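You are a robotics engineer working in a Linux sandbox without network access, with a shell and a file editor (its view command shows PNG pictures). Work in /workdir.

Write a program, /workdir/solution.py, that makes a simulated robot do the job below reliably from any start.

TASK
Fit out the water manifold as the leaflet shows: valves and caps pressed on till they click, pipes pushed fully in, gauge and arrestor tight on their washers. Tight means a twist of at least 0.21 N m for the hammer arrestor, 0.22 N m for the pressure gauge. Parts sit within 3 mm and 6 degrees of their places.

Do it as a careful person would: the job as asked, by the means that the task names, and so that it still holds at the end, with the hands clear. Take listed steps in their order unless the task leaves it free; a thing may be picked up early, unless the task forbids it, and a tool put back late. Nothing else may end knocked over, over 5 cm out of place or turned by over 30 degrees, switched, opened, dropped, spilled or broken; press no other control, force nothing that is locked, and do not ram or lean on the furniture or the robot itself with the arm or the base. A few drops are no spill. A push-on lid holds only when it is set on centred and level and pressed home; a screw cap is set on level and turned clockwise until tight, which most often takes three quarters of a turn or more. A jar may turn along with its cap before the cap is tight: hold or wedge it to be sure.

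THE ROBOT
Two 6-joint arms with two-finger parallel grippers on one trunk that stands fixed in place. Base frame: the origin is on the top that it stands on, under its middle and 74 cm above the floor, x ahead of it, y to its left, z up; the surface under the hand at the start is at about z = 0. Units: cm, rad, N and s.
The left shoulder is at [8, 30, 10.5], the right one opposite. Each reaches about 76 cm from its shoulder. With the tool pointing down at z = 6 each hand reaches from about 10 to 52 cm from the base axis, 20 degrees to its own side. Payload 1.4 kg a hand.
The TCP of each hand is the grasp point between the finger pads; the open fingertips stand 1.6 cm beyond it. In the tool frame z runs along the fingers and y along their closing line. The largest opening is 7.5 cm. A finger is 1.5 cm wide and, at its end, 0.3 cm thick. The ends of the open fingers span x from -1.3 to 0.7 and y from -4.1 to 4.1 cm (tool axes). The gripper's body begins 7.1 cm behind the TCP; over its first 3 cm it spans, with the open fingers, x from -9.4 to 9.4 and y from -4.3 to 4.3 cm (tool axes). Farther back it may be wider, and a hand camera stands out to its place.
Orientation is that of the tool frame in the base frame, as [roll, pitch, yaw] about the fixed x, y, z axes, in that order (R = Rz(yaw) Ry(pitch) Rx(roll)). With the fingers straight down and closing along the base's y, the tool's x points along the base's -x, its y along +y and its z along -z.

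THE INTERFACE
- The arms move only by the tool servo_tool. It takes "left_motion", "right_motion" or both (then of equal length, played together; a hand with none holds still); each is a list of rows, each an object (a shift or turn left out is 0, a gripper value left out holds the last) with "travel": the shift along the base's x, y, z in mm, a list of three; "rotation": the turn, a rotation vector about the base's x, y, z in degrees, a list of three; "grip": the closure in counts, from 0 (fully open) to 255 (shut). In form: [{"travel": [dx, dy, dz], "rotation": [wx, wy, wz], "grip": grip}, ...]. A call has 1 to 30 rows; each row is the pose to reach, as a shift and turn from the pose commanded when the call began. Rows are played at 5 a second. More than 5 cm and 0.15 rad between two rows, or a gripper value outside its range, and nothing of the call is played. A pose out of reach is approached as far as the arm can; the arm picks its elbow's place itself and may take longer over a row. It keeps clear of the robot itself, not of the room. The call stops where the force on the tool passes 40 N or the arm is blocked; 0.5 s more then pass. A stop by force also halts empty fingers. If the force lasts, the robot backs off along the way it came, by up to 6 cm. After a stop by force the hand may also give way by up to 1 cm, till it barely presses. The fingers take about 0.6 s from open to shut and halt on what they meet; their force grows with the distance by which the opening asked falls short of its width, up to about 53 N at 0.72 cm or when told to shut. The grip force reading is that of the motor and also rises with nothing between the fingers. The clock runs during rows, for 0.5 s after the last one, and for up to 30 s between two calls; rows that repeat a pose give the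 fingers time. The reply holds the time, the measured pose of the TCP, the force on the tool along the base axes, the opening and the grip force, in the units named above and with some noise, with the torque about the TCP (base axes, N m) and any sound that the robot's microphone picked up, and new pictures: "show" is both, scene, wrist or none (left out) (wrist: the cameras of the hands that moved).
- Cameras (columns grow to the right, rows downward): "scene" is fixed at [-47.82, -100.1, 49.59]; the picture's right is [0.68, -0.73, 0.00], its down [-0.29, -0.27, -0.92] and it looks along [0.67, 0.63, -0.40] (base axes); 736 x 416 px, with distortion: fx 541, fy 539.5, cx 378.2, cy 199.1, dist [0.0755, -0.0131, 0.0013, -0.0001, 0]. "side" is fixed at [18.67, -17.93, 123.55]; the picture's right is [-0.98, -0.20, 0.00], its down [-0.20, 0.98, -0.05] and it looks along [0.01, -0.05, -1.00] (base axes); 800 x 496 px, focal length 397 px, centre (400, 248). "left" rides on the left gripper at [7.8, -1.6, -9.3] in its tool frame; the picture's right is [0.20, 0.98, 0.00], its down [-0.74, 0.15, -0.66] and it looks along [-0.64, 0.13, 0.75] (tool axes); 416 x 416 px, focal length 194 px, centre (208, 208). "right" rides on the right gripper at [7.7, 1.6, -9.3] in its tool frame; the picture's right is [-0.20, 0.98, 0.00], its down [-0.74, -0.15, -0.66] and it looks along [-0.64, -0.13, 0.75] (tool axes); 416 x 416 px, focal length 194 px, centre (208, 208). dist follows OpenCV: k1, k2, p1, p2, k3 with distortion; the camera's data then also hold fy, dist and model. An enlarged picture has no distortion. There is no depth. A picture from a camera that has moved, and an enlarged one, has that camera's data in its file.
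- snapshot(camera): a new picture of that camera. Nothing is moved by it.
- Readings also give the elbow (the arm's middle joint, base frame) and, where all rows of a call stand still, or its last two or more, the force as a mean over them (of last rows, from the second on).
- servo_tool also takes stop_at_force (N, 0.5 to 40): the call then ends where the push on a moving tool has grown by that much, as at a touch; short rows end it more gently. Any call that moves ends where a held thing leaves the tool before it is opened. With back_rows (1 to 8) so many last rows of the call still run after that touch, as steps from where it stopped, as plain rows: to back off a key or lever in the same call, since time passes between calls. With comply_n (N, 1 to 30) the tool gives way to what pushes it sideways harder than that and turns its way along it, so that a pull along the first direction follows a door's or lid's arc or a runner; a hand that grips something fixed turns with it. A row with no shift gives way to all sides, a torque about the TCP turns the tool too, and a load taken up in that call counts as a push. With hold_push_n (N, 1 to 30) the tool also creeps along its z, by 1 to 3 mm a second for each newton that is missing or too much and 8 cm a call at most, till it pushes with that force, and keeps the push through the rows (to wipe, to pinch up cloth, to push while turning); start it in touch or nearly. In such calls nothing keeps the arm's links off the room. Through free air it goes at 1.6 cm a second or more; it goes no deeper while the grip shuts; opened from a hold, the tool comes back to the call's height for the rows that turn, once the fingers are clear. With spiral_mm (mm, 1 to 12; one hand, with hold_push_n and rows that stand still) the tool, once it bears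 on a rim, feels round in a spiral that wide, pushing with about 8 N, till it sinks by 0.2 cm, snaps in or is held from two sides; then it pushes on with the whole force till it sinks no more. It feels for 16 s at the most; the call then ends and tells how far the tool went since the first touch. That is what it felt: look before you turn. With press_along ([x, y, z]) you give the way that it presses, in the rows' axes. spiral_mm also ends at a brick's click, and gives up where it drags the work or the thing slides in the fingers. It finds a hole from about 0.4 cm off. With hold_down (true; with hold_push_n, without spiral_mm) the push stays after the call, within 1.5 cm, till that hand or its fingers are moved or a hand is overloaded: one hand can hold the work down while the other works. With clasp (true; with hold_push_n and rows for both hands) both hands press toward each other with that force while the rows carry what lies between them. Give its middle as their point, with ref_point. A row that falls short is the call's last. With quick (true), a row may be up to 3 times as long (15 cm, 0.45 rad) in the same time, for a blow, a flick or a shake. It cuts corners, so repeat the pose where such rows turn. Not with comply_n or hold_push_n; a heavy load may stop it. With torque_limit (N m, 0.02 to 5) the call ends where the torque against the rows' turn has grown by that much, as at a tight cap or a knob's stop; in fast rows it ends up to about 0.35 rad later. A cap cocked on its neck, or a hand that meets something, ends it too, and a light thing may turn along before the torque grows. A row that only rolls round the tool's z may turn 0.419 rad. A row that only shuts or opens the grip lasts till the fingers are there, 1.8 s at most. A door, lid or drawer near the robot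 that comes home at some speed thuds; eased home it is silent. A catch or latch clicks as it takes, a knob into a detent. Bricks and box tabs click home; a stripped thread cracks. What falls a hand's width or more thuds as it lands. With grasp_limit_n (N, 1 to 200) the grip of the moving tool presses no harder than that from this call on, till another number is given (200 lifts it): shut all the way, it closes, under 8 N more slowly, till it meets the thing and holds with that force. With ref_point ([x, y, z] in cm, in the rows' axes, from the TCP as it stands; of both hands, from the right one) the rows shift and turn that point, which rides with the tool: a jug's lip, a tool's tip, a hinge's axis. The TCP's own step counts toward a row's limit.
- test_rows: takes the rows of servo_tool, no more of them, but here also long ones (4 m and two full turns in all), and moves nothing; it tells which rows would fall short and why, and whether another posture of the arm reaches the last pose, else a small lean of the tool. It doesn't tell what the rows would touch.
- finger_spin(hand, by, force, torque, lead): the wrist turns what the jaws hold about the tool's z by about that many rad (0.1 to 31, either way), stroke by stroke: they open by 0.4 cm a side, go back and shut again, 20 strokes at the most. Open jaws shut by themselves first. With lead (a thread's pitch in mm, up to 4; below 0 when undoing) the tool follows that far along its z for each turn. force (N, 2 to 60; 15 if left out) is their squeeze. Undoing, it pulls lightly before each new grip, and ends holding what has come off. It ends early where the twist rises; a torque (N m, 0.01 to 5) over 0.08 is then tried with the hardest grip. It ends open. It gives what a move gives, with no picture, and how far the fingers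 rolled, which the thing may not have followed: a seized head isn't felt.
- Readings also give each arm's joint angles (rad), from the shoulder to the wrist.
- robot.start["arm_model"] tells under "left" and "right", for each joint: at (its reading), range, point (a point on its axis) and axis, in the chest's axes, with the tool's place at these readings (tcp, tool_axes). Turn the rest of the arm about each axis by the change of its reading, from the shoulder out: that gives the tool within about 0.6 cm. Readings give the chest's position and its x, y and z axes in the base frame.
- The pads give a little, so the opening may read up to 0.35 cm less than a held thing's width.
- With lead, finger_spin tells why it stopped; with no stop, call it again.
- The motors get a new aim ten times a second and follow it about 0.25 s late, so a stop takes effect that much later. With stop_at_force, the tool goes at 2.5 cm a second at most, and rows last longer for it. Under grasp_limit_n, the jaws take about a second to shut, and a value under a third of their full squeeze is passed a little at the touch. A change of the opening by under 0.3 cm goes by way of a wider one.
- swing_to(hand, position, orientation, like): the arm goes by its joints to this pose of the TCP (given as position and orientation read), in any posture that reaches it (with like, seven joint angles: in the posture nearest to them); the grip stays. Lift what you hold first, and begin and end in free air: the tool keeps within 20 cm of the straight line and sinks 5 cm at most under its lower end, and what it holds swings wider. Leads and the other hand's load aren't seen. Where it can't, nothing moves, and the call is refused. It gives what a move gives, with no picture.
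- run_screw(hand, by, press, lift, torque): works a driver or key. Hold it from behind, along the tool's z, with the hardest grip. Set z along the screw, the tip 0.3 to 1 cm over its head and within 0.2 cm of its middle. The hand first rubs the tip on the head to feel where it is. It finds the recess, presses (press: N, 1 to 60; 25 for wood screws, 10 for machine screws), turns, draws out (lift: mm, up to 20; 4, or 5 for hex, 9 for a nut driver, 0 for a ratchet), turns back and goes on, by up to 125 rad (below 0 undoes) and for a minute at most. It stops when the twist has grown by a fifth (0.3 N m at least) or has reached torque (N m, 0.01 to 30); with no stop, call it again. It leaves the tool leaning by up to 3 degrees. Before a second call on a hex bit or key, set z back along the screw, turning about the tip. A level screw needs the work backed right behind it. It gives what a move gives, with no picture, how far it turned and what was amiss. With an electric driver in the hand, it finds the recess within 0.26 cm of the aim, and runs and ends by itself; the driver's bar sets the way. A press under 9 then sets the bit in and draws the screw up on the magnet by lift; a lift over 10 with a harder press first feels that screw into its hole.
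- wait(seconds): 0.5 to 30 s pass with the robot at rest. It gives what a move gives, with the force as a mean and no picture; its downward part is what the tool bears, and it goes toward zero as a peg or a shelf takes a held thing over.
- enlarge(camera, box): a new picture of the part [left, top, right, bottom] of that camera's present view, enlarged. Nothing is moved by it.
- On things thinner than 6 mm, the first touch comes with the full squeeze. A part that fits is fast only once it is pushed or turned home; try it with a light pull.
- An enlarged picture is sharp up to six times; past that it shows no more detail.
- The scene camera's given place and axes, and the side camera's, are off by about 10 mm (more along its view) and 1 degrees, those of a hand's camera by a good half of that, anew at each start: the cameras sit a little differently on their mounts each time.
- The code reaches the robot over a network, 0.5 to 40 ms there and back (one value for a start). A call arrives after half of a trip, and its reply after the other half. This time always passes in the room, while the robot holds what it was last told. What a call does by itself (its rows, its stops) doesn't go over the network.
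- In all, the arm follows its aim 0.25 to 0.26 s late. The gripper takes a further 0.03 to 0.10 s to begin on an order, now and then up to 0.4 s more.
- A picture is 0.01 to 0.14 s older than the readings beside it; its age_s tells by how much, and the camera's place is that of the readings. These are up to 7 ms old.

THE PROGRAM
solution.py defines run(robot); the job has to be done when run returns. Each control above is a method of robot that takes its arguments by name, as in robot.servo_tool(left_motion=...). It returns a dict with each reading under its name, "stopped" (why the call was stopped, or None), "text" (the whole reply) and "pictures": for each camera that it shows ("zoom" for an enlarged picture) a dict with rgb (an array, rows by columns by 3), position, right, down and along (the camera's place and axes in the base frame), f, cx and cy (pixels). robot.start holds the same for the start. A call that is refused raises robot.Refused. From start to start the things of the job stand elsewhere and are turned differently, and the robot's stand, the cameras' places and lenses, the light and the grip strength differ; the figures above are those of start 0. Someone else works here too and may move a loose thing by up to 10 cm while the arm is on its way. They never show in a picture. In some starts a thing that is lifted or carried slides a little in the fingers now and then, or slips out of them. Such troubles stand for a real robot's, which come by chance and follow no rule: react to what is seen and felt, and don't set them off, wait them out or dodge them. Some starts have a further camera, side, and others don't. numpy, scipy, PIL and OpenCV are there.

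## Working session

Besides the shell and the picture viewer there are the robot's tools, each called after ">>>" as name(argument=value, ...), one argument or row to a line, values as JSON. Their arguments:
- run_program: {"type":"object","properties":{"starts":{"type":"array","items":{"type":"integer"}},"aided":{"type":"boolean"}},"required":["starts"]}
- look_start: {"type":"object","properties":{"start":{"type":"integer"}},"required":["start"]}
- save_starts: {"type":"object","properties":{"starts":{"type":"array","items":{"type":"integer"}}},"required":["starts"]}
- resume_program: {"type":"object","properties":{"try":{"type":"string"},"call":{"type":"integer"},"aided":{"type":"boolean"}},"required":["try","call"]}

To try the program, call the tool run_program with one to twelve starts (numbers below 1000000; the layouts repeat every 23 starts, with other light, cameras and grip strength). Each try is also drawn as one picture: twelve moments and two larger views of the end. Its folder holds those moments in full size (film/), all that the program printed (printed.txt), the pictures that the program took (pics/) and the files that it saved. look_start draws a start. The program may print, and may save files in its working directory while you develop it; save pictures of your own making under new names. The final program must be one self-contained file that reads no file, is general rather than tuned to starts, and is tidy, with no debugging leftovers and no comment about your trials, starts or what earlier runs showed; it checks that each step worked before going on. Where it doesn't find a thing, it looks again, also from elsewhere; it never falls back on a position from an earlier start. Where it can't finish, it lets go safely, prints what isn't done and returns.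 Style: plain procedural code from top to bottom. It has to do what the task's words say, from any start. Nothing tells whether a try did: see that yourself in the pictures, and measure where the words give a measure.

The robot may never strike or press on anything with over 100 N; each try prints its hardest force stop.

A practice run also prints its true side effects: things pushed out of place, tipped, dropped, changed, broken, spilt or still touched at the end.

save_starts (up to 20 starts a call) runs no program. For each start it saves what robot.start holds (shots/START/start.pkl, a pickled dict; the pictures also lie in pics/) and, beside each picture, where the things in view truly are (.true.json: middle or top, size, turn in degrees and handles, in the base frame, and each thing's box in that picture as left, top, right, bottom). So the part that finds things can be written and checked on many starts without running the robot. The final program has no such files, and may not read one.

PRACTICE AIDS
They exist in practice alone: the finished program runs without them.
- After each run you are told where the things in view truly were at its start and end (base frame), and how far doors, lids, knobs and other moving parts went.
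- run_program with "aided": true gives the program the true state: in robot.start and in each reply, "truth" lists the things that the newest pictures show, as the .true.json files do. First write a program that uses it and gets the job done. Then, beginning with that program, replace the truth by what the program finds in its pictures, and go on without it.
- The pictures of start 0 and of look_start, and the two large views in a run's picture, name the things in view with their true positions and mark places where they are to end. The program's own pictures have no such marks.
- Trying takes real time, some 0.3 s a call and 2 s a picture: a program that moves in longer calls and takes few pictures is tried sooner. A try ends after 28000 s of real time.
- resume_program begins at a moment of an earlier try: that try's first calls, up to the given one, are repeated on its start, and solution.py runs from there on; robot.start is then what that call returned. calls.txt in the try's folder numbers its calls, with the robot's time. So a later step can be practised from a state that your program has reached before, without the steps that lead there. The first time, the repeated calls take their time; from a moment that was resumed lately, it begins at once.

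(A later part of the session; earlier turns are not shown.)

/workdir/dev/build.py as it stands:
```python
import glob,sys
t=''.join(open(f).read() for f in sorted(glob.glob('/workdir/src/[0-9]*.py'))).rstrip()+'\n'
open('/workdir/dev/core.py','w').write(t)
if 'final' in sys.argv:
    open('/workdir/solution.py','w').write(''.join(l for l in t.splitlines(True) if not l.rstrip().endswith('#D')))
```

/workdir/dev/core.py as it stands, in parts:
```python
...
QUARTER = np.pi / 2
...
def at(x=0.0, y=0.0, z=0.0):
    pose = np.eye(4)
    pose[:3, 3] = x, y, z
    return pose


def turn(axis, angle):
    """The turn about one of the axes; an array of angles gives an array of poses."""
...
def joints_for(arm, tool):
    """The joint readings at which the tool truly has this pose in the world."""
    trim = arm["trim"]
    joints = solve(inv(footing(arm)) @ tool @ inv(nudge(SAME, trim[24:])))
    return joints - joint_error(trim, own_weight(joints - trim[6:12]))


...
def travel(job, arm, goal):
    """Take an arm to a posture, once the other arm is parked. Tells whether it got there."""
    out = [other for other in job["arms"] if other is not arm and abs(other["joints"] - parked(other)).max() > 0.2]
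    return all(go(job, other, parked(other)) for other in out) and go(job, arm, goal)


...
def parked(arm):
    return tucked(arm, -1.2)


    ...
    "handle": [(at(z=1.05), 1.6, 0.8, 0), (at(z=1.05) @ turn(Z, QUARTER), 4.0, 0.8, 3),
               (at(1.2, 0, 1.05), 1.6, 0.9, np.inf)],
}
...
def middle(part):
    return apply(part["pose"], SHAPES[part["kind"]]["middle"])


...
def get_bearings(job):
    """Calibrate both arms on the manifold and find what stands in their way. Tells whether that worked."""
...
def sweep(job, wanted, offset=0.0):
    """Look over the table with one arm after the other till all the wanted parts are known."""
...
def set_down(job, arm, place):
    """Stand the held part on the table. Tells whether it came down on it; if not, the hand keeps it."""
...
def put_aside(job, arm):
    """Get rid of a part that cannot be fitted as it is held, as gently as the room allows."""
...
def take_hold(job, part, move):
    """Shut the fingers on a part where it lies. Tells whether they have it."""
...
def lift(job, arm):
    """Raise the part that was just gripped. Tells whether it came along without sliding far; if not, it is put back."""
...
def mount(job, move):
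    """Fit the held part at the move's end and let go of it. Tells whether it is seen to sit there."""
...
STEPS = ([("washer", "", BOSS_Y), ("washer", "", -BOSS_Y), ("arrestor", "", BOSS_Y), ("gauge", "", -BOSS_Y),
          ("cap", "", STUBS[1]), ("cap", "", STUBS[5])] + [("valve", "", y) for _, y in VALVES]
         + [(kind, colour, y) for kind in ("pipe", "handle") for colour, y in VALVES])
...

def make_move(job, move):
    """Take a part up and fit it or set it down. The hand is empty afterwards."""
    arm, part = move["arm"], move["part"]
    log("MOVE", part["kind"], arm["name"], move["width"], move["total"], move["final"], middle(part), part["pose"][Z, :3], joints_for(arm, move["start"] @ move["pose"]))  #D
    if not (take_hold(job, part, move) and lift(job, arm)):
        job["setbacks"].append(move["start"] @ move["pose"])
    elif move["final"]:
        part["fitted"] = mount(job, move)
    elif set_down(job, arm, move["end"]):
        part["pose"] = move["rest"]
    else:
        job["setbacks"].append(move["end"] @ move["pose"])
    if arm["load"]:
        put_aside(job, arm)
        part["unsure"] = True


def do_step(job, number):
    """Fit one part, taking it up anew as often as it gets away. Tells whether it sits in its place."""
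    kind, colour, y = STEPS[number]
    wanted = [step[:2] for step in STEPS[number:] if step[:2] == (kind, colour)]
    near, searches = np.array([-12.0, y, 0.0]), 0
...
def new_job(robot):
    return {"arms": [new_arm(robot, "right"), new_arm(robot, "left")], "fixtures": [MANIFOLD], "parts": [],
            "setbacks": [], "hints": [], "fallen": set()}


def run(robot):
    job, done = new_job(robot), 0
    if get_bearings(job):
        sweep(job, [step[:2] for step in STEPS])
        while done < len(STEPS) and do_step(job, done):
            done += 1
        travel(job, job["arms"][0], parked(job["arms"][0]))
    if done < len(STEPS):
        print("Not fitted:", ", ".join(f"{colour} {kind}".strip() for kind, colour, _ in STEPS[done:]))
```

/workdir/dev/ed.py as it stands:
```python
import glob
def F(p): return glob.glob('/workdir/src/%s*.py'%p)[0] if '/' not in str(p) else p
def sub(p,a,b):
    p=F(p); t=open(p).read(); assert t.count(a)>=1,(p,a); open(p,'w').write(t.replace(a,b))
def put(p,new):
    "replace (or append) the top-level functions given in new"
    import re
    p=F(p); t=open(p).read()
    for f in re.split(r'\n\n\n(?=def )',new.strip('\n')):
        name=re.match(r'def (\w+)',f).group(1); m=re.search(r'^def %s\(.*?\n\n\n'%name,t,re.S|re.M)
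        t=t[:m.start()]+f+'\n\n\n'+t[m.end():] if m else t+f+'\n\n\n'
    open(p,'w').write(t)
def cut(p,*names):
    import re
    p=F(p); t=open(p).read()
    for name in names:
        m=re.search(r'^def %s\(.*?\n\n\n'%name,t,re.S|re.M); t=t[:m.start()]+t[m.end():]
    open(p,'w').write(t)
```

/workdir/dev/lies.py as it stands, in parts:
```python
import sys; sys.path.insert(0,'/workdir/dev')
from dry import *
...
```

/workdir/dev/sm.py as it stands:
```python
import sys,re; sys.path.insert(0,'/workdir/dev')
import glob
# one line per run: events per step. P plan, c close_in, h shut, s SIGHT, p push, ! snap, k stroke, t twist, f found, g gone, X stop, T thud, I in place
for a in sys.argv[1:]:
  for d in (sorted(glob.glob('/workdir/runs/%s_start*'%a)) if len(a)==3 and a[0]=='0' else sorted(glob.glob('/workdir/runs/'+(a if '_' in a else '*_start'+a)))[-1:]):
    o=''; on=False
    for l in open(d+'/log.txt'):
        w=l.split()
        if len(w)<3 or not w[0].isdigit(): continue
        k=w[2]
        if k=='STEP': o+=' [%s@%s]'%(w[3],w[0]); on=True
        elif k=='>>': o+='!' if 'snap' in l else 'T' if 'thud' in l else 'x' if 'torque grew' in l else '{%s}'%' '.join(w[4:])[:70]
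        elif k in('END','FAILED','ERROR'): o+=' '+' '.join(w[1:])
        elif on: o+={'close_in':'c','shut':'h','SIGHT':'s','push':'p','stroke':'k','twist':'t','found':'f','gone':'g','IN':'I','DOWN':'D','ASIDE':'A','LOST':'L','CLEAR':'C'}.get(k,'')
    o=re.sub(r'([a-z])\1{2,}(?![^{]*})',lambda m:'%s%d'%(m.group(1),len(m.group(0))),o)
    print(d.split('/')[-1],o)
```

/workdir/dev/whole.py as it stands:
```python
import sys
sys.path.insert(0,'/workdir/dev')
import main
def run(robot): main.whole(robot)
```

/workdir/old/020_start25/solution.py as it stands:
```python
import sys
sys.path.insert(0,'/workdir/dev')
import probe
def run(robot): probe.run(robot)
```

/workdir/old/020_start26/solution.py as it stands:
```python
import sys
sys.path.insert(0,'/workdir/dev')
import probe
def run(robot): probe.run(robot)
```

```bash
cd /workdir && cat > /tmp/e1.py <<'E'
import sys; sys.path.insert(0,'/workdir/dev')
from ed import *
sub(65,'''(at(1.2, 0, 1.05), 1.6, 0.9, np.inf)],''','''(at(1.2, 0, 1.05), 1.6, 0.9, np.inf), (at(z=0.9) @ turn(Z, QUARTER), 4.0, 1.1, np.inf)],''')
put(90,'''def make_move(job, move):
    """Take a part up and fit it or set it down. The hand is empty afterwards."""
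    arm, part = move["arm"], move["part"]
    log("MOVE", part["kind"], arm["name"], move["width"], move["total"], move["final"], middle(part), part["pose"][Z, :3], joints_for(arm, move["start"] @ move["pose"]))  #D
    try:
        if not (take_hold(job, part, move) and lift(job, arm)):
            job["setbacks"].append(move["start"] @ move["pose"])
        elif move["final"]:
            part["fitted"] = mount(job, move)
        elif set_down(job, arm, move["end"]):
            part["pose"] = move["rest"]
        else:
            job["setbacks"].append(move["end"] @ move["pose"])
    except job["mishaps"] as mishap:
        log("ERROR mishap", __import__("traceback").format_exc())  #D
        print(f"A move with the {part['kind']} broke off: {mishap}")
        job["setbacks"].append(move["start"] @ move["pose"])
    if arm["load"]:
        put_aside(job, arm)
        part["unsure"] = True
''')
sub(90,'''"setbacks": [], "hints": [], "fallen": set()}''','''"setbacks": [], "hints": [], "fallen": set(), "mishaps": (robot.Refused, ValueError, cv2.error)}''')
sub(90,'''    if get_bearings(job):
        sweep(job, [step[:2] for step in STEPS])
        while done < len(STEPS) and do_step(job, done):
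            done += 1
        travel(job, job["arms"][0], parked(job["arms"][0]))
''','''    try:
        if get_bearings(job):
            sweep(job, [step[:2] for step in STEPS])
            while done < len(STEPS) and do_step(job, done):
                done += 1
    except job["mishaps"] as mishap:
        log("ERROR mishap", __import__("traceback").format_exc())  #D
        print(f"The job broke off: {mishap}")
    if all(arm["fixes"] for arm in job["arms"]):
        travel(job, job["arms"][0], parked(job["arms"][0]))
''')
E
python /tmp/e1.py && python dev/build.py && (timeout 500 python dev/lies.py 6 hs & timeout 500 python dev/lies.py 6 hu; wait); cat src/30_vision.py src/35_colour.py
```

```text
hu NONE0[-24.  25.] 17 17 18 17 17 (13s)
hs NONE0[-24.  24.] 10 9 16 20 10 (13s)
# ---------------------------------------------------------------- fitting shapes to pictures

def pixels(view, points):
    """Where points given in the camera's frame lie in the picture."""
    return points[..., :2] / np.maximum(points[..., 2:], 0.1) * view["f"] + view["centre"]


def passage(piece, eye, rays, margin):
    """At which shares of their lengths rays from the eye enter and leave a convex piece."""
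    planes = piece["planes"]
    slope = rays @ planes[:, :3].T + 1e-12
    cross = -(planes[:, :3] @ eye + planes[:, 3] - margin) / slope
    return np.where(slope < 0, cross, 0).max(1), np.where(slope > 0, cross, 1).min(1).clip(max=1)


def hidden(kind, eye, points, margin):
    """Which points a shape hides from the eye; all are given in the shape's frame."""
    found = np.zeros(len(points), bool)
    rays = points - eye
    lengths, ways = norm(rays, axis=1), unit(rays)
    bores = [piece for piece in SHAPES[kind]["pieces"] if piece["paint"] == "air"]
    for piece in SHAPES[kind]["pieces"]:
        middle = piece["middle"] - eye
        along = np.clip(ways @ middle, 0, lengths)
        near = np.flatnonzero((norm(middle - ways * along[:, None], axis=1) < piece["size"] + 0.2) & ~found)
        if len(near) and piece["paint"] != "air":
            enters, leaves = passage(piece, eye, rays[near], margin)
            found[near] = enters < leaves
            for opens, closes in (passage(bore, eye, rays[near], abs(margin)) for bore in bores):
                found[near] &= (opens > enters) | (closes < leaves)
    return found


def hidden_by(thing, eye, points, margin):
    into = inv(thing["pose"])
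    return hidden(thing["kind"], apply(into, eye), apply(into, points), margin)


def outline(view, kind, pose, screens, most):
    """The visible edge samples of a thing: world places, pixels, normals in the picture and weights."""
    edges = SHAPES[kind]["edges"]
    to_camera = inv(view["eye"]) @ pose
    eye = inv(to_camera)[:3, 3]
    sight = unit(eye - edges[:, :3])
    one, other = (sight * edges[:, 6:9]).sum(1), (sight * edges[:, 9:12]).sum(1)
    weight = np.where(one * other < 0, 1.0, 0.6 * (one > 0.05) * (other > 0.05) * edges[:, 12])
    local = apply(to_camera, edges[:, :3])
    spots = pixels(view, local)
    framed = (local[:, Z] > 2) & (spots > 3).all(1) & (spots < len(view["rgb"]) - 4).all(1)
    chosen = np.flatnonzero((weight > 0) & framed)[:2 * most]
    chosen = chosen[~hidden(kind, eye, edges[chosen, :3], -0.015)]
    for screen in screens:
        chosen = chosen[~hidden_by(screen, view["eye"][:3, 3], apply(pose, edges[chosen, :3]), 0.12)]
    chosen = chosen[:most]
    ahead = pixels(view, apply(to_camera, edges[chosen, :3] + 0.01 * edges[chosen, 3:6]))
    normals = unit(ahead - spots[chosen])[:, ::-1] * [1, -1]
    return apply(pose, edges[chosen, :3]), spots[chosen], normals, weight[chosen]


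def edges_near(view, spots, normals, reach):
    """Offsets and strengths of the five best picture edges along each normal."""
    if "slopes" not in view:
        light = np.log(cv2.GaussianBlur(view["rgb"].astype(np.float32), (0, 0), 0.9) + 20)
        view["slopes"] = [cv2.Sobel(light, -1, dx, 1 - dx, scale=1 / 8) for dx in (1, 0)]
    steps = np.arange(-reach, reach + 1)
    lines = (spots[:, None] + normals[:, None] * steps[:, None]).astype(np.float32)
    gx, gy = (cv2.remap(slope, lines, None, cv2.INTER_LINEAR) for slope in view["slopes"])
    nx, ny = normals.T.astype(np.float32)[:, :, None, None]
    across, along = norm(gx * nx + gy * ny, axis=2), norm(gx * ny - gy * nx, axis=2)
    before, here, after = across[:, :-2], across[:, 1:-1], across[:, 2:]
    peak = (here > before) & (here >= after)
    strength = peak * np.maximum(here - 1.5 * along[:, 1:-1], 0) ** 2
    strength = strength / (strength + 0.06 ** 2)
    offsets = steps[1:-1] + 0.5 * peak * (after - before) / np.maximum(2 * here - after - before, 1e-6)
    best = np.argsort(-strength, axis=1)[:, :5]
    return np.take_along_axis(offsets, best, 1), np.take_along_axis(strength, best, 1)


def edge_terms(view, kind, pose, screens, pivot, reach, most):
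    """How the outline moves in the picture with a nudge of the pose, and the picture edges near it."""
    points, spots, normals, weight = outline(view, kind, pose, screens, most)
    if len(points) < 12:
        return None
    local = apply(inv(view["eye"]), points)
    rates = np.c_[normals, -(normals * local[:, :2]).sum(1) / local[:, Z]] * (view["f"] / local[:, 2:])
    rates = rates @ view["eye"][:3, :3].T
    return np.c_[np.cross(points - pivot, rates), rates], *edges_near(view, spots, normals, reach), weight


def fit(sights, pose, spread, reaches, pivot=None, most=400):
    """Move a pose till its outlines lie on the pictures' edges.

    A sight is a view, a kind of shape, that shape's place on the pose and the things that may hide it.
    The spread tells how far the pose may be off. Gives the pose, the share of the outline that was
    matched and the information matrix of the measurement.
    """
    pivot = pose[:3, 3] if pivot is None else pivot
    prior, total = np.diag(1 / np.square(spread)), np.zeros(6)
    for reach in reaches:
        terms = [edge_terms(view, kind, pose @ place, screens, pivot + total[3:], reach, most)
                 for view, kind, place, screens in sights]
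        if not any(terms):
            return pose, 0.0, np.zeros((6, 6))
        rates, offsets, strength, weight = (np.concatenate(column) for column in zip(*filter(None, terms)))
        step = np.zeros(6)
        for blur in np.geomspace(reach / 2, max(0.7, reach / 6), 6):
            match = strength * np.exp(-0.5 * ((offsets - (rates @ step)[:, None]) / blur) ** 2)
            pull = (match * offsets).sum(1) / (match.sum(1) + 1e-9)
            trust = weight * match.sum(1) / (match.sum(1) + 0.2) / (10 * blur ** 2)
            information = rates.T @ (rates * trust[:, None])
            step = np.linalg.solve(information + prior, rates.T @ (trust * pull) - prior @ total)
        pose = nudge(pose, step, pivot + total[3:])
        total += step
    return pose, np.average(match.max(1), weights=weight), information


def best_of(fits):
    return max(fits, key=lambda found: found[1])


# ---------------------------------------------------------------- telling things by colour

# The two tones between which each paint varies with the light, reckoned from the tone of the table.
PAINTS = {"wood": ((-0.09, -0.15, -0.05), (0.03, 0.06, 0.0)), "white": ((-0.24, -0.28, 0.1), (-0.25, -0.3, -0.06)),
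          "black": ((-0.2, -0.28, -0.3), (-0.24, -0.32, -0.13)), "brass": ((-0.16, 0.15, 0.03), (0.22, 1.1, -0.06)),
          "copper": ((0.06, -0.07, 0.03), (0.45, 0.48, -0.05)), "red": ((0.55, -0.25, 0.0), (1.05, -0.17, 0.0)),
          "blue": ((-0.45, -0.7, -0.06), (-0.85, -1.0, -0.09)), "green": ((-0.42, 0.08, -0.02), (-0.75, 0.1, -0.02))}
CODE = dict(zip(PAINTS, itertools.count()), air=0)
UNSEEN = len(PAINTS)


def tones(view):
    """For each pixel two measures of its hue and, with little weight, one of its brightness."""
    red, green, blue = cv2.split(np.log(cv2.GaussianBlur(view["rgb"].astype(np.float32), (0, 0), 0.8) + 6))
    return np.dstack([red - green, green - blue, 0.15 * np.maximum(red, green)])


def silhouette(view, things, margin=0):
    """A picture of the things with the code of its paint on each piece, and UNSEEN around them."""
    drawn = np.full(view["rgb"].shape[:2], UNSEEN, np.uint8)
    for thing in things:
        to_camera = inv(view["eye"]) @ thing["pose"]
        for piece in sorted(SHAPES[thing["kind"]]["pieces"], key=lambda p: -norm(apply(to_camera, p["middle"]))):
            local = apply(to_camera, piece["dots"])
            if (local[:, Z] > 1).any():
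                corners = cv2.convexHull(np.round(8 * pixels(view, local[local[:, Z] > 1])).astype(np.int32))
                code = CODE.get(piece["paint"], CODE[thing.get("colour") or "black"])
                cv2.fillConvexPoly(drawn, corners, code, shift=3)
                if margin:
                    cv2.polylines(drawn, [corners], True, code, 2 * margin, shift=3)
    return drawn


def paints(view, known):
    """The code of the paint at each pixel; UNSEEN on the hand and on the known things."""
    if "paints" not in view:
        tone, misfits = tones(view) - view["table"], []
        for one, other in np.float32(list(PAINTS.values())):
            share = ((tone - one) @ (other - one) / np.sum((other - one) ** 2)).clip(0, 1)
            misfits.append(norm(tone - one - share[..., None] * (other - one), axis=2))
        view["paints"] = np.argmin(misfits, axis=0).astype(np.uint8)
    return np.where(silhouette(view, hand_in(view) + known, 2) == UNSEEN, view["paints"], UNSEEN)


def on_level(view, pixel, level):
    """The point at that height which a pixel shows; very far off if it looks over the horizon."""
    ray = view["eye"][:3, :3] @ np.r_[(pixel - view["centre"]) / view["f"], 1]
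    return view["eye"][:3, 3] + ray * (level - view["eye"][Z, 3]) / min(ray[Z], -1e-3)


def patches(view, painted, paint, bounds=np.inf):
    """The places on the table of the patches of one paint that have about a part's size, largest first."""
    mask = cv2.morphologyEx(np.uint8(painted == CODE[paint]), cv2.MORPH_OPEN, np.ones((2, 2)))
    _, _, stats, middles = cv2.connectedComponentsWithStats(cv2.morphologyEx(mask, cv2.MORPH_CLOSE, np.ones((5, 5))))
    found = []
    for k in 1 + np.argsort(-stats[1:, cv2.CC_STAT_AREA]):
        point = on_level(view, middles[k], 1.5)
        depth = apply(inv(view["eye"]), point)[Z]
        area = stats[k, cv2.CC_STAT_AREA]
        if area > 10 and 1 < area * (depth / view["f"]) ** 2 < 90 and (abs(point[:2]) < bounds).all():
            found.append(point)
    return found


def likeness(view, poses, probes):
    """For each pose, how many more of its probes (x, y, z, paint code) match the picture than not."""
    painted = np.pad(paints(view, []), 1, constant_values=UNSEEN)
    to_camera = inv(view["eye"]) @ poses
    spots = pixels(view, probes[:, :3] @ to_camera[:, :3, :3].transpose(0, 2, 1) + to_camera[:, None, :3, 3])
    column, row = (spots + 1.5).clip(0, len(painted) - 1).astype(int).T
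    seen = painted[row, column].T
    return 2 * (seen == probes[:, 3]).sum(1) - (seen != UNSEEN).sum(1)


def probe_grid(paint, xs, ys, z):
    return [(x, y, z, CODE[paint]) for x in xs for y in ys]
```

```bash
cd /workdir && cp dev/whole.py solution.py && cp -r src old/src_1200 && df -h . | tail -1 && du -sh runs
```

```text
/dev/vda        252G  7.5G   74G  10% /
5.2G	runs
```

>>> run_program(
  starts=[46,49,55,64],
)

```text
start 46: the program ran to its end; ended at 1406 s after 4503 calls; force stops 0; side effects: none; picture: runs/030_start46/film.png
truly, at the start (base frame, cm): red tee handle middle [29.2, 21.0, 0.9], turned -97.0 degrees; red pipe middle [19.7, 12.0, 0.8], turned -87.0 degrees; red tee handle middle [28.5, 11.2, 0.9], turned -37.0 degrees; red pipe middle [8.3, -10.9, 0.8], turned -60.0 degrees; blue tee handle middle [41.9, -16.8, 0.9], turned -123.0 degrees; blue pipe middle [19.5, 4.5, 1.8], turned -90.0 degrees; blue tee handle middle [41.4, -30.0, 0.9], turned -10.0 degrees; blue pipe middle [19.1, -7.0, 0.8], turned -87.0 degrees; fiber washer middle [16.0, -68.4, 1.8], turned -90.0 degrees; fiber washer middle [16.0, -74.6, 1.8], turned -90.0 degrees; stop valve middle [35.2, -43.5, 3.4], turned -163.0 degrees; stop valve middle [-4.3, -66.5, 3.4], turned 164.0 degrees; stop valve middle [38.5, -51.7, 3.4], turned 56.0 degrees; stop valve middle [15.2, -83.2, 3.4], turned -80.0 degrees; blanking cap middle [27.7, -62.8, 1.4], turned -153.0 degrees; blanking cap middle [23.7, -68.7, 1.4], turned -177.0 degrees
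truly, at the end (base frame, cm): red tee handle middle [29.2, 21.0, 0.9], turned -97.0 degrees; red pipe middle [16.2, -31.0, 1.6], turned 108.0 degrees; red tee handle middle [28.5, 11.2, 0.9], turned -37.0 degrees; red pipe middle [19.0, -20.3, 9.0], turned -90.0 degrees; blue tee handle middle [41.9, -16.8, 0.9], turned -123.0 degrees; blue pipe middle [19.5, 4.5, 1.8], turned -90.0 degrees; blue tee handle middle [41.4, -30.0, 0.9], turned -10.0 degrees; blue pipe middle [19.1, -7.0, 0.8], turned -87.0 degrees; fiber washer middle [25.0, -56.5, 5.6], turned 30.0 degrees; stop valve middle [23.8, -20.3, 8.8], turned -90.0 degrees; stop valve middle [23.3, -30.9, 10.1], turned -88.0 degrees; stop valve middle [23.8, -38.9, 8.8], turned -91.0 degrees; stop valve middle [23.8, -44.3, 8.8], turned -90.0 degrees; blanking cap middle [25.0, -49.7, 6.8], turned -17.0 degrees; blanking cap middle [25.0, -25.7, 6.8], turned -42.0 degrees; hammer arrestor middle [25.0, -13.5, 10.3], turned -124.0 degrees
Not fitted: red pipe, blue pipe, blue pipe, red handle, red handle, blue handle, blue handle

start 49: the program crashed; ended at 2155 s after 7439 calls; force stops 0; side effects: wm pipe2 is still touched; picture: runs/030_start49/film.png
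truly, at the start (base frame, cm): red tee handle middle [37.7, -14.8, 0.9], turned 174.0 degrees; red pipe middle [32.5, 18.3, 0.8], turned -92.0 degrees; red tee handle middle [50.1, -30.1, 0.9], turned 39.0 degrees; red pipe middle [24.5, 5.5, 1.8], turned -90.0 degrees; blue tee handle middle [16.2, -20.1, 0.9], turned -95.0 degrees; blue pipe middle [35.1, 4.1, 0.8], turned -91.0 degrees; blue tee handle middle [22.9, -23.3, 0.9], turned -157.0 degrees; blue pipe middle [25.7, -3.0, 0.8], turned 102.0 degrees; fiber washer middle [21.0, -63.6, 1.8], turned -93.0 degrees; fiber washer middle [20.7, -69.5, 1.8], turned -93.0 degrees; stop valve middle [31.5, -60.8, 3.4], turned 168.0 degrees; stop valve middle [22.0, -46.2, 3.4], turned 122.0 degrees; stop valve middle [14.8, -64.4, 3.4], turned 30.0 degrees; stop valve middle [37.9, -71.5, 3.4], turned -138.0 degrees; blanking cap middle [37.4, -36.1, 1.4], turned -149.0 degrees; blanking cap middle [49.6, -59.6, 1.4], turned -123.0 degrees
truly, at the end (base frame, cm): red tee handle middle [37.7, -14.8, 0.9], turned 174.0 degrees; red pipe middle [23.9, -26.1, 9.0], turned 91.0 degrees; red tee handle middle [50.1, -30.1, 0.9], turned 39.0 degrees; red pipe middle [24.1, -15.3, 9.0], turned -90.0 degrees; blue tee handle middle [16.2, -20.1, 0.9], turned -95.0 degrees; blue pipe middle [21.1, -33.8, 10.1], turned -93.0 degrees; blue tee handle middle [22.8, -24.0, 0.9], turned -157.0 degrees; blue pipe middle [25.7, -3.0, 0.8], turned 102.0 degrees; fiber washer middle [30.0, -51.5, 5.6], turned -93.0 degrees; fiber washer middle [29.9, -8.5, 5.6], turned 42.0 degrees; stop valve middle [28.8, -26.1, 8.8], turned -90.0 degrees; stop valve middle [28.8, -15.3, 8.8], turned -90.0 degrees; stop valve middle [28.8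, -33.9, 8.8], turned -90.0 degrees; stop valve middle [28.8, -39.3, 8.8], turned -90.0 degrees; blanking cap middle [26.4, -19.1, 2.8], turned -136.0 degrees; blanking cap middle [30.0, -44.7, 6.8], turned 102.0 degrees
Traceback (most recent call last):
  File "solution.py", line 4, in run
    def run(robot): main.whole(robot)
                    ~~~~~~~~~~^^^^^^^
  File "/workdir/dev/main.py", line 18, in whole
    robot=devlog.Spy(robot); core.run(robot); log("END",time.process_time()); final(robot)
                             ~~~~~~~~^^^^^^^
  File "/workdir/dev/core.py", line 1990, in run
    while done < len(STEPS) and do_step(job, done):
                                ~~~~~~~^^^^^^^^^^^
  File "/workdir/dev/core.py", line 1967, in do_step
    make_move(job, move)
    ~~~~~~~~~^^^^^^^^^^^
  File "/workdir/dev/core.py", line 1930, in make_move
    part["fitted"] = mount(job, move)
                     ~~~~~^^^^^^^^^^^
  File "/workdir/dev/core.py", line 1788, in mount
    threaded, aim = part["kind"] in THREADED, enter(job, arm, goal)
                                              ~~~~~^^^^^^^^^^^^^^^^
  File "/workdir/dev/core.py", line 1692, in enter
    if not follow(arm, [eased(arm, rim), eased(arm, inside)], 0.15, False):
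           ~~~~~~^^^^^^^^^^^^^^^^^^^^^^^^^^^^^^^^^^^^^^^^^^^^^^^^^^^^^^^^^
  File "/workdir/dev/core.py", line 624, in follow
    if not play(arm, [*path, path[-1]], **options):
           ~~~~^^^^^^^^^^^^^^^^^^^^^^^^^^^^^^^^^^^
  File "/workdir/dev/core.py", line 565, in play
    reply = arm["robot"].servo_tool(**rows_for(arm, path[first:first + 30]), **options)
  File "/workdir/dev/devlog.py", line 30, in f
    assert time.time()-s.t0<S.get('limit',4500),'dev time limit'
           ^^^^^^^^^^^^^^^^^^^^^^^^^^^^^^^^^^^^
AssertionError: dev time limit

start 55: the program ran to its end; ended at 398 s after 588 calls; force stops 0; side effects: none; picture: runs/030_start55/film.png
truly, at the start (base frame, cm): red tee handle middle [26.5, 3.6, 0.9], turned 159.0 degrees; red pipe middle [19.5, 9.4, 0.8], turned -30.0 degrees; red tee handle middle [26.6, 14.9, 0.9], turned 60.0 degrees; red pipe middle [13.4, 0.0, 1.8], turned -45.0 degrees; blue tee handle middle [39.5, -8.4, 0.9], turned -154.0 degrees; blue pipe middle [10.6, 2.8, 1.8], turned -45.0 degrees; blue tee handle middle [30.1, 19.5, 0.9], turned -68.0 degrees; blue pipe middle [8.2, -12.8, 0.8], turned -27.0 degrees; fiber washer middle [59.7, -51.2, 1.8], turned -45.0 degrees; fiber washer middle [64.4, -55.9, 1.7], turned -45.0 degrees; stop valve middle [43.7, -36.4, 3.4], turned -175.0 degrees; stop valve middle [56.9, -45.8, 3.4], turned 150.0 degrees; stop valve middle [46.2, -11.5, 3.4], turned 59.0 degrees; stop valve middle [57.4, -20.4, 3.4], turned -157.0 degrees; blanking cap middle [42.2, -48.5, 1.4], turned -87.0 degrees; blanking cap middle [64.9, -47.4, 1.4], turned -40.0 degrees
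truly, at the end (base frame, cm): red tee handle middle [26.5, 3.6, 0.9], turned 159.0 degrees; red pipe middle [19.5, 9.4, 0.8], turned -30.0 degrees; red tee handle middle [26.6, 14.9, 0.9], turned 60.0 degrees; red pipe middle [13.4, 0.0, 1.8], turned -45.0 degrees; blue tee handle middle [39.5, -8.4, 0.9], turned -154.0 degrees; blue pipe middle [10.6, 2.8, 1.8], turned -45.0 degrees; blue tee handle middle [30.1, 19.5, 0.9], turned -68.0 degrees; blue pipe middle [8.2, -12.8, 0.8], turned -27.0 degrees; fiber washer middle [27.2, -6.0, 5.7], turned 75.0 degrees; fiber washer middle [64.4, -55.9, 1.7], turned -45.0 degrees; stop valve middle [43.7, -36.4, 3.4], turned -175.0 degrees; stop valve middle [33.8, -41.2, 3.4], turned 180.0 degrees; stop valve middle [46.2, -11.5, 3.4], turned 59.0 degrees; stop valve middle [57.4, -20.4, 3.4], turned -157.0 degrees; blanking cap middle [42.2, -48.5, 1.4], turned -87.0 degrees; blanking cap middle [64.9, -47.4, 1.4], turned -40.0 degrees
Not fitted: washer, arrestor, gauge, cap, cap, valve, valve, valve, valve, red pipe, red pipe, blue pipe, blue pipe, red handle, red handle, blue handle, blue handle

start 64: the program ran to its end; ended at 1684 s after 2817 calls; force stops 0; side effects: none; picture: runs/030_start64/film.png
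truly, at the start (base frame, cm): red tee handle middle [12.5, 1.7, 0.9], turned 76.0 degrees; red pipe middle [12.8, 8.5, 0.8], turned -71.0 degrees; red tee handle middle [24.0, 25.0, 0.9], turned -61.0 degrees; red pipe middle [33.0, -3.6, 0.8], turned -90.0 degrees; blue tee handle middle [14.4, -19.4, 0.9], turned 37.0 degrees; blue pipe middle [24.5, 9.5, 1.8], turned -90.0 degrees; blue tee handle middle [45.4, 11.7, 0.9], turned -121.0 degrees; blue pipe middle [20.5, -7.1, 0.8], turned -60.0 degrees; fiber washer middle [21.0, -63.4, 1.8], turned -90.0 degrees; fiber washer middle [21.0, -69.6, 1.8], turned -90.0 degrees; stop valve middle [22.1, -47.6, 3.4], turned -138.0 degrees; stop valve middle [0.1, -51.0, 3.4], turned 53.0 degrees; stop valve middle [63.2, -50.4, 3.4], turned -106.0 degrees; stop valve middle [37.4, -38.1, 3.4], turned 157.0 degrees; blanking cap middle [53.1, -67.8, 1.4], turned 24.0 degrees; blanking cap middle [21.1, -31.2, 1.4], turned 175.0 degrees
truly, at the end (base frame, cm): red tee handle middle [30.0, -15.3, 11.9], turned 89.0 degrees; red pipe middle [24.0, -26.1, 9.0], turned -91.0 degrees; red tee handle middle [30.0, -26.1, 11.9], turned -90.0 degrees; red pipe middle [24.1, -15.3, 9.0], turned -91.0 degrees; blue tee handle middle [30.0, -39.3, 11.9], turned 90.0 degrees; blue pipe middle [24.1, -33.9, 9.0], turned -91.0 degrees; blue tee handle middle [30.0, -33.9, 11.9], turned 90.0 degrees; blue pipe middle [24.1, -39.3, 9.0], turned -90.0 degrees; fiber washer middle [30.1, -51.5, 5.6], turned -45.0 degrees; stop valve middle [28.8, -33.9, 8.8], turned -90.0 degrees; stop valve middle [28.8, -26.1, 8.8], turned -90.0 degrees; stop valve middle [28.8, -39.3, 8.8], turned -90.0 degrees; stop valve middle [28.8,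 -15.3, 8.8], turned -90.0 degrees; blanking cap middle [30.0, -44.7, 6.8], turned 39.0 degrees; blanking cap middle [30.0, -20.7, 6.8], turned -80.0 degrees; hammer arrestor middle [30.0, -8.5, 10.3], turned 112.0 degrees
```

```bash
cd /workdir && ls runs | tail -5 && python dev/sm.py 030 | sed -E 's/( [0-9.]+ ERROR travel)+/ E/g'
```

```text
029_start40
030_start46
030_start49
030_start55
030_start64
030_start46  [0@191]chssp3sI [1@564]chssp3sI [2@595]chs3k6xkt7I [3@1060]chssk5xkt3kxkttI [4@1138]chssp!psI [5@1202]chssp!psI [6@1232]chssp!psI [7@1647]chssp!psI [8@1673]chD [8@1691]chss!psI [9@1717]chD [9@1737]chss!psI [10@1763]chspspsp3sI [11@2015]c4 [11@2602]c4hD [11@3373]chspsp3sp4sp4sIf [11@3596]f [11@3665]ch [11@3846]ch [11@3999]c{stopped in row 3 (right hand): the held thing left the tool; the comma}h{right hand out of reach, approached as far as the arm can: row 3 (row }gf [11@4179]ff [11@4458] 1405.6 END 269.659
030_start49  [0@221]cchssp4sI [1@287]chssp3sI [2@317]chssk5xkttkxkt6I [3@422]f [3@445]fch [3@465]chssk5xkt3kkxkt5I [4@537]chssp!psI [5@675]chssp!psI [6@704]Cch{heard: pop}{right hand out of reach, approached as far as the arm can: row 5 (row } [6@874]chss!psI [7@1054]Ccchf [7@1178]chssp!psI [8@1345]f [8@1643]chD [8@1681]chssp!psI [9@1819]chf [9@1838]chs3!psI [10@2056]chspspspsp3sI [11@2482]C{left hand out of reach, approached as far as the arm can: row 26 (row }{left hand out of reach, approached as far as the arm can: row 12 (row } Ef [11@2735] EC E [11@3148]C{left hand out of reach, approached as far as the arm can: row 17 (row }{left hand out of reach, approached as far as the arm can: row 20 (row } Ef [11@3598] EC{left hand out of reach, approached as far as the arm can: row 18 (row }{left hand out of reach, approached as far as the arm can: row 14 (row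 } Ef [11@4075] EC{left hand out of reach, approached as far as the arm can: row 17 (row }{left hand out of reach, approached as far as the arm can: row 17 (row } Ef [11@4551] EC{left hand out of reach, approached as far as the arm can: row 17 (row }{left hand out of reach, approached as far as the arm can: row 17 (row } Ef [11@5027] EC{left hand out of reach, approached as far as the arm can: row 17 (row } Ef [11@5491] EC{left hand out of reach, approached as far as the arm can: row 1 (row 1}{left hand out of reach, approached as far as the arm can: row 5 (row 5}{left hand out of reach, approached as far as the arm can: row 1 (row 1} E{left hand out of reach, approached as far as the arm can: row 11 (row } [11@5942]C{left hand out of reach, approached as far as the arm can: row 17 (row }{left hand out of reach, approached as far as the arm can: row 15 (row }{left hand out of reach, approached as far as the arm can: row 5 (row 5}{left hand out of reach, approached as far as the arm can: row 12 (row } E [11@6367]C{left hand out of reach, approached as far as the arm can: row 7 (row 7}{left hand out of reach, approached as far as the arm can: row 20 (row }{left hand out of reach, approached as far as the arm can: row 8 (row 8} E [11@6805]{left hand out of reach, approached as far as the arm can: row 10 (row }{left hand out of reach, approached as far as the arm can: row 4 (row 4}{left hand out of reach, approached as far as the arm can: row 8 (row 8} E{left hand out of reach, approached as far as the arm can: row 22 (row }{left hand out of reach, approached as far as the arm can: row 12 (row }f [11@6893]chspsp3sI [12@6979]cchs
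030_start55  [0@287]CchD [0@329]chssp3sI [1@403]f [1@410]ff [1@565] 397.5 END 87.733
030_start64  [0@321]CchD [0@433]cchssp3sI [1@473]chssp3sI [2@506]chssk6xkttI [3@567]chD [3@634]chssk5xktxkt3kxkttI [4@699]fchssp!psI [5@769]chs3p!psI [6@799]chssp!psI [7@828]chssp!psI [8@861]chssp!psI [9@888]chT EAf [9@921]chD [9@941]f [9@956]chssp!psI [10@983]chspsp3sI [11@1106]fchspspspsp3sI [12@1201]cchspsp4sI [13@1360]f [13@2216]chspspsp3sI [14@2290]chssp5sI [15@2349]cch [15@2379]chssp5sI [16@2435]chssp5sI [17@2472] [17@2514] Ef [17@2624] EchD [17@2761]chssp5sI 1683.3 END 233.365
```

```bash
cd /workdir && cat dev/lg; W=220 dev/lg 49 700 880 'follow|fix|calibrate|guess' | head -50
```

```text
#!/bin/bash
# lg START [from to] : short log
d=$(ls -d /workdir/runs/*_start$1 2>/dev/null | tail -1); [[ $1 == *_* ]] && d=/workdir/runs/$1
awk -v a=${2:-0} -v b=${3:-99999} '$1>=a && $1<=b' $d/log.txt | grep -Ev "${4:-guess|follow|calibrate|travel|  fix|found}" | sed -E 's/ +/ /g; s/\[ /[/g; s/ \]/]/g; s/np.float64//g; s/([0-9]\.[0-9]{3})[0-9]+/\1/g' | cut -c1-${W:-170}
 700 771.8 SIGHT cap [0.02 -0. 0.01] [0.26 0. -0.36] drift [-0.03 -0.05 0.03] [1. -1.2 1.8]
 704 776.6 IN PLACE cap 205 0.5 0.5 0.821 [0.03 -0.03 -0. 0.01 0.01 -0.01]
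 704 776.6 STEP 6 valve 14.7
 704 776.6 plan valve 305 10 [2.19] right 2.8 [0.62 1.27] [-1.06 0.8 1.07 1.32 -0.11 0.72 0.46 0.27 1.67 1.28 -0.08 0.46]
 704 776.6 plan valve 347 6 [1.77] right 2.8 [0.2 1.27] [-1.23 -0.11 2.3 0.91 -0.17 1.37 0.46 0.27 1.67 1.28 -0.08 0.46]
 704 776.6 plan valve 250 14 [16.65] right 2.8 [11.1 0.8] [-0.95 0.72 1.17 0.66 -0.06 -0.09 0.69 -0.28 2.16 0.76 0.32 0.64]
 741 776.6 plan pipe 1313 108 [4.88] right 1.6 [0.47 1.14] [1.16 0.03 2.2 0.56 0.34 0.91 -0.79 -0.64 2.34 1.06 -0.3 -0.74]
 741 776.6 plan handle 410 12 [1.24] right 1.6 [0.19 0.37] [0.36 0.67 1.4 1.23 -0.12 0.46 -0.22 -0.15 1.99 1.28 -0.26 1.35]
 748 776.6 plan handle 508 14 [1.16] right 1.6 [0.18 0.3] [1.11 -0.06 2.38 1. 0.09 -0.36 -0.03 -0.18 2.02 1.23 0.27 -1.59]
 851 776.6 plan handle 14414 415 [inf 22.21 28.22 34.24] right 1.6 [14.48 0.03 0.03 1.6] [0.41 -0.26 2.44 0.81 -0.01 0.02 1.43 0.37 1.77 0.84 -0.02 -0.13]
 851 776.6 CLEAR handle [-7.24 6.66 1.17] inf 22.215
 851 776.6 MOVE handle right 1.6 22.215 False [-7.24 6.66 1.17] [-0. -0. 1.] [0.41 -0.26 2.44 0.81 -0.01 0.02]
 858 776.6 travel right [0.41 -0.3 2.34 0.95 -0.01 0.02] [0.65 6.81 2.17]
 862 796.8 check_place handle 207 0.449 [0.01 0.03 0.39 0.12 0.04 -0.29] [-7.12 6.7 -0.02]
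 866 800.6 check_place handle 208 0.696 [0. 0. -0.14 0.04 -0.05 0.05] [-7.08 6.65 0.03]
 866 800.6 close_in [-0.01 -0.04 -0.08] [-0.7 0. 1.8]
 867 802.1 shut 1.71
 868 803.9 >> servo_tool heard: pop
 869 803.9 check_hold handle 209 0.033 0.377 SLID [-1.27 46.66 1.86 1.58 0.12 0.75] [1.68 0.11 2.67] 1.71
 870 806.1 >> servo_tool right hand out of reach, approached as far as the arm can: row 5 (row 5: the arm would meet the robot's body; short by 0.1 cm and 0.07 rad)
 874 810.5 check_place handle 210 0.272 [-0.01 0.01 0.67 0.09 -0.03 -0.25] [-8.21 5.63 2.01]
 874 810.5 STEP 6 valve 14.7
 874 810.5 plan valve 305 10 [2.19] right 2.8 [0.61 1.27] [-1.06 0.8 1.07 1.32 -0.11 0.72 0.46 0.27 1.67 1.28 -0.08 0.46]
 874 810.5 plan valve 347 6 [1.77] right 2.8 [0.2 1.27] [-1.23 -0.11 2.3 0.91 -0.17 1.37 0.46 0.27 1.67 1.28 -0.08 0.46]
 874 810.5 plan valve 250 14 [16.65] right 2.8 [11.11 0.8] [-0.95 0.72 1.17 0.66 -0.06 -0.09 0.69 -0.28 2.16 0.76 0.32 0.64]
```

```bash
cd /workdir && W=330 dev/lg 49 2480 3150 'fix|calibrate|guess' | head -40; W=200 dev/lg 55 1 420 'follow|fix|calibrate|guess|travel|SIGHT|push' | tail -42
```

```text
2481 1342.8 follow 5 miss [-5. 3. -4. 3. -0. -3.] way [-0. 0. -1. 1. -0. -0.] lag [4. 6. 12. 11. 8. 5.] [-4. -3. -4.] 0.02
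2482 1342.8 IN PLACE pipe 407 0.375 0.375 0.775 [-0. -0.27 0.05 -0.11 -0.01 -0.01]
2482 1342.8 STEP 11 pipe red 3.9
2549 1342.8 plan pipe 1146 268 [11.64] left 1.6 [0.04 10.87] [-0.38 0.18 2.05 0.86 0.03 -0.38 -1.18 0.85 0.81 0.91 0.22 -1.28]
2549 1342.8 plan handle 410 20 [2.95] right 1.6 [0.2 2.07] [0.36 0.67 1.4 1.23 -0.12 0.46 -0.22 -0.15 1.99 1.28 -0.26 1.35]
2681 1342.8 plan handle 14344 164 [inf 8.98 15. 21.02] left 1.6 [1.03 0.25 0.03 1.6] [-1.39 0.87 0.96 0.91 0.12 0.2 -1.4 0.28 1.89 0.56 0.09 0.11]
2681 1342.8 CLEAR handle [-13.84 9.82 1.01] inf 8.984
2681 1342.8 MOVE handle left 1.6 8.984 False [-13.84 9.82 1.01] [-0. 0. 1.] [-1.39 0.87 0.96 0.91 0.12 0.2]
2683 1342.8 travel right [-1.2 -0.3 1.87 1.48 0. 0.] [0. 8.49 0.]
2684 1361.8 follow 12 miss [4. 3. -6. -7. 2. 1.] way [-1. -1. -1. 1. -1. -1.] lag [4. 6. 11. 11. 8. 5.] [2.2 -0.4 -1.1] 0.0
2695 1361.8 travel left [-1.39 0.87 0.82 1.04 0.12 0.2] [0. 20.17 8.5]
2696 1368.8 >> servo_tool left hand out of reach, approached as far as the arm can: row 26 (row 26: the arm would meet the other arm; short by 1.0 cm and 0.017 rad)
2697 1373.1 follow 18 miss [-1. -31. 27. -19. 2. 3.] way [0. 1. -1. 1. 0. 0.] lag [6. 5. 8. 9. 8. 7.] [-1.5 3.5 -4.4] 0.0
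2712 1373.1 travel left [-1.39 0.87 0.82 1.04 0.12 0.2] [6.63 0.04 8.5]
2713 1376.9 >> servo_tool left hand out of reach, approached as far as the arm can: row 12 (row 12: the arm would meet the other arm; short by 1.7 cm and 0.035 rad)
2713 1376.9 ERROR travel
2714 1381.2 follow 18 miss [1. -51. 33. -23. 3. 1.] way [0. 1. -1. 1. 0. 0.] lag [6. 5. 8. 10. 8. 7.] [-0.8 5.3 -5.6] 0.0
2715 1381.2 check_place handle 408 NO
2725 1381.2 travel left [-1.35 0.48 1.2 1.1 -0.1 -1.66] [6.82 13.96 0.]
2726 1388.1 follow 25 miss [2. 2. 5. 13. -2. -3.] way [0. 1. 0. 1. -1. -1.] lag [6. 5. 8. 10. 8. 7.] [-2. 7.7 -3.6] -0.06
2735 1388.1 found blue handle [-13.8 9.9 0.12] 417
2735 1388.1 STEP 11 pipe red 3.9
2738 1388.1 travel left [-1.32 0.63 1.11 0.95 0.38 0.86] [0. 17.95 6.45]
2739 1396.8 follow 29 miss [1. -1. -9. 9. -4. 5.] way [0. 1. -1. 1. 1. 0.] lag [6. 4. 8. 9. 8. 7.] [0.9 -1.6 2.2] 0.0
2740 1396.8 check_place handle 418 0.464 [-0.01 0. -0.11 0.17 -0.04 0.] [-13.63 9.86 0.12]
2741 1396.8 HOLE handle 419 [0.14 0.09 -0.04 0.09]
2742 1396.8 travel left [-1.47 0.35 1.62 0.67 -0.44 -1.66] None
2742 1396.8 ERROR travel
2746 1396.8 travel left [-1.39 0.3 1.71 0.51 -0.28 -1.34] [0. 15.01 7.31]
2747 1403.5 follow 26 miss [-11. -4. 9. -14. -2. -9.] way [0. 1. 1. -1. -1. 0.] lag [6. 5. 8. 9. 8. 7.] [0.6 0.2 2.1] -0.01
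2748 1403.5 check_place handle 420 0.634 [0. 0. 0.1 -0.28 0.06 -0.05] [-13.91 9.93 0.07]
2749 1403.5 HOLE handle 421 [0.34 0.07 -0.03 0.21]
2812 1403.5 plan pipe 1147 251 [11.36] left 1.6 [0.05 10.03] [-0.35 0.25 1.95 0.8 0. -0.35 -1.32 0.72 1.02 0.84 0.23 1.74]
2812 1403.5 plan handle 410 20 [2.95] right 1.6 [0.2 2.07] [0.36 0.67 1.4 1.23 -0.12 0.46 -0.22 -0.15 1.99 1.28 -0.26 1.35]
3146 1403.5 plan handle 14340 556 [inf 14.97 20.99 27.01] left 1.6 [7.01 0.25 0.03 1.6] [-1.39 0.86 0.97 0.9 0.12 0.2 -1.4 0.28 1.89 0.55 0.09 0.11]
3146 1403.5 CLEAR handle [-13.91 9.93 0.97] inf 14.968
3146 1403.5 MOVE handle left 1.6 14.968 False [-13.91 9.93 0.97] [-0. 0. 1.] [-1.39 0.86 0.97 0.9 0.12 0.2]
3147 1403.5 travel left [-1.39 0.86 0.84 1.03 0.13 0.21] None
3147 1403.5 ERROR travel
3148 1403.5 check_place handle 422 0.635 [-0. 0. 0.28 -0.02 -0.17 0.34] [-13.93 9.76 0.42]
 293 192.6 MOVE valve right 0.8 18.3 False [-7.03 -27.77 3.34] [-0. 0. 1.] [-0.28 0.65 1.29 0.61 0.16 0.24]
 310 220.7 check_place valve 126 0.479 [-0.02 0.02 0.94 -0.09 -0. 0.07] [-8.29 -28.06 0.03]
 313 224.8 check_place valve 127 0.579 [-0. 0. 0.08 -0.2 -0.04 -0.04] [-8.49 -28.1 -0.01]
 313 224.8 close_in [-0.1 -0.06 -0.14] [-0.2 0. 1.9]
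 315 227.8 touch [-0.02 -0.11 -0.15] [3.7 -0.4 4.6]
 316 229.1 shut 0.6
 318 231.4 check_hold valve 128 0.481 0.506 [0.02 1.05 0.17 -0.09 0.01 -0.04] [4.21 0.02 5.79] 0.6
 323 237.3 check_hold valve 129 0.522 0.558 [0.05 0.18 0.13 0. 0. 0.03] [4.21 0.02 5.82] 0.6
 325 240.9 DOWN [-21. -9. 0.] [0. -0. 0. -0.08 0.14 0.14]
 329 245.3 check_place valve 130 0.465 [-0.05 0.05 0.34 -0.04 0.18 0.04] [-21.04 -8.82 0.04]
 329 245.3 STEP 0 washer 21.5
 329 245.3 plan washer 1168 118 [15.83] right 3.2 [1.89 10.21] [-0.38 0.98 0.85 0.78 -0.08 -0.06 0.61 0.11 1.98 0.92 -0.58 -1.13]
 329 245.3 plan washer 1168 118 [15.83] right 3.2 [1.89 10.21] [-0.38 0.98 0.85 0.78 -0.08 -0.06 0.61 0.11 1.98 0.92 -0.58 -1.13]
 329 245.3 plan washer 1168 118 [15.83] right 3.2 [1.89 10.21] [-0.38 0.98 0.85 0.78 -0.08 -0.06 0.61 0.11 1.98 0.92 -0.58 -1.13]
 329 245.3 plan washer 1168 118 [15.83] right 3.2 [1.89 10.21] [-0.38 0.98 0.85 0.78 -0.08 -0.06 0.61 0.11 1.98 0.92 -0.58 -1.13]
 329 245.3 plan washer 1168 118 [15.83] right 3.2 [1.89 10.21] [-0.38 0.98 0.85 0.78 -0.08 -0.06 0.61 0.11 1.98 0.92 -0.58 -1.13]
 329 245.3 plan washer 1168 118 [15.83] right 3.2 [1.89 10.21] [-0.38 0.98 0.85 0.78 -0.08 -0.06 0.61 0.11 1.98 0.92 -0.58 -1.13]
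 329 245.3 plan washer 1168 118 [15.83] right 3.2 [1.89 10.21] [-0.38 0.98 0.85 0.78 -0.08 -0.06 0.61 0.11 1.98 0.92 -0.58 -1.13]
 329 245.3 plan gauge 506 5 [11.74] right 5.16 [0.97 5.89] [0.89 0.4 1.81 0.34 0.22 0.32 -0.15 0.6 1.26 0.68 -0.11 -0.08]
 330 245.3 plan pipe 1261 2 [0.32] right 1.6 [0.11 0.12] [1.27 0.15 2.03 0.88 0.07 0.51 0.2 0.14 1.76 1.19 -0.11 -0.55]
 330 245.3 plan pipe 1236 2 [0.29] right 1.6 [0.08 0.12] [1.19 0.54 1.53 0.98 0.02 0.17 0.2 0.14 1.76 1.19 -0.11 -0.55]
 330 245.3 plan handle 524 3 [1.47] right 1.6 [0.22 0.95] [1.16 0.55 1.58 1.09 0.18 -1.57 0.5 0.29 1.53 1.37 0.17 -1.83]
 334 245.3 plan pipe 952 96 [6.77] right 1.6 [0.5 2.99] [1.28 0.5 1.59 1.22 -0.05 0.53 0.12 0.58 1.21 1.34 0.25 -0.64]
 334 245.3 plan handle 368 29 [24.86] right 1.6 [22.32 1.32] [0.55 0.44 1.71 0.73 0.02 0.11 0.07 0.62 0.99 1.38 0.25 0.86]
 370 245.3 plan handle 12460 370 [24.86 13.24 19.16 25.16] right 1.6 [4.39 0.06 0.24 1.32] [0.54 0.64 1.37 1.04 0. 0.11 -0. 0.09 2.16 0.82 -0.01 0.03]
 370 245.3 plan valve 7438 4 [inf 8.58 14.55 20.53] right 2.8 [0.26 0.21 0.41 0.49] [0.41 0.76 1.11 1.25 0.13 0.97 0.06 0.02 2.14 1.07 -0.18 -1.49]
 370 245.3 plan arrestor 1503 5 [2.96] right 2.77 [0.04 2.92] [0.85 0.18 1.98 1.07 -0.01 0.36 0.67 0.19 1.69 1.34 -0.01 1.74]
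 370 245.3 MOVE washer right 3.2 15.833 True [-8.89 -33.43 1.73] [0. 0. 1.] [-0.38 0.98 0.85 0.78 -0.08 -0.06]
 378 265.3 check_place washer 134 0.459 [-0.02 0.01 -0. 0.2 -0.15 0.22] [-8.7 -33.57 1.7]
 381 269.5 check_place washer 135 0.432 [-0. -0. 0. -0.12 0.02 -0.01] [-8.82 -33.55 1.69]
 381 269.5 close_in [-0.14 0.2 -0.14] [-0.1 0. 2.6]
 382 270.9 shut 3.09
 384 276.5 check_hold washer 136 0.302 0.358 [-0.12 -0.53 0.09 -0.01 -0. -0.05] [0.28 0. 1.29] 3.09
 388 288.6 check_hold washer 137 0.3 0.331 [0.05 -0.52 -0.03 -0. -0. 0.03] [0.28 -0. 1.32] 3.09
 392 293.5 check_hold washer 139 0.356 0.407 [0.01 -0.03 -0.01 -0. 0. 0.] [0.28 0. 1.32] 3.09
 398 299.7 check_hold washer 141 0.303 0.551 SLID [0.32 0.7 -0.22 0.06 -0.01 0.58] [0.34 -0.01 1.91] 3.09
 403 304.3 IN PLACE washer 143 0.54 0.54 0.679 [0.05 0.01 0. 0. 0. -0.09]
 403 304.3 STEP 1 washer -21.5
 410 308.3 found washer [-9.07 -40.07 1.57] 148
 410 308.3 STEP 1 washer -21.5
 418 315.2 found washer [-8.2 -40.7 0.01] 153
 420 315.2 found cap [23.16 -70.43 1.25] 155
```

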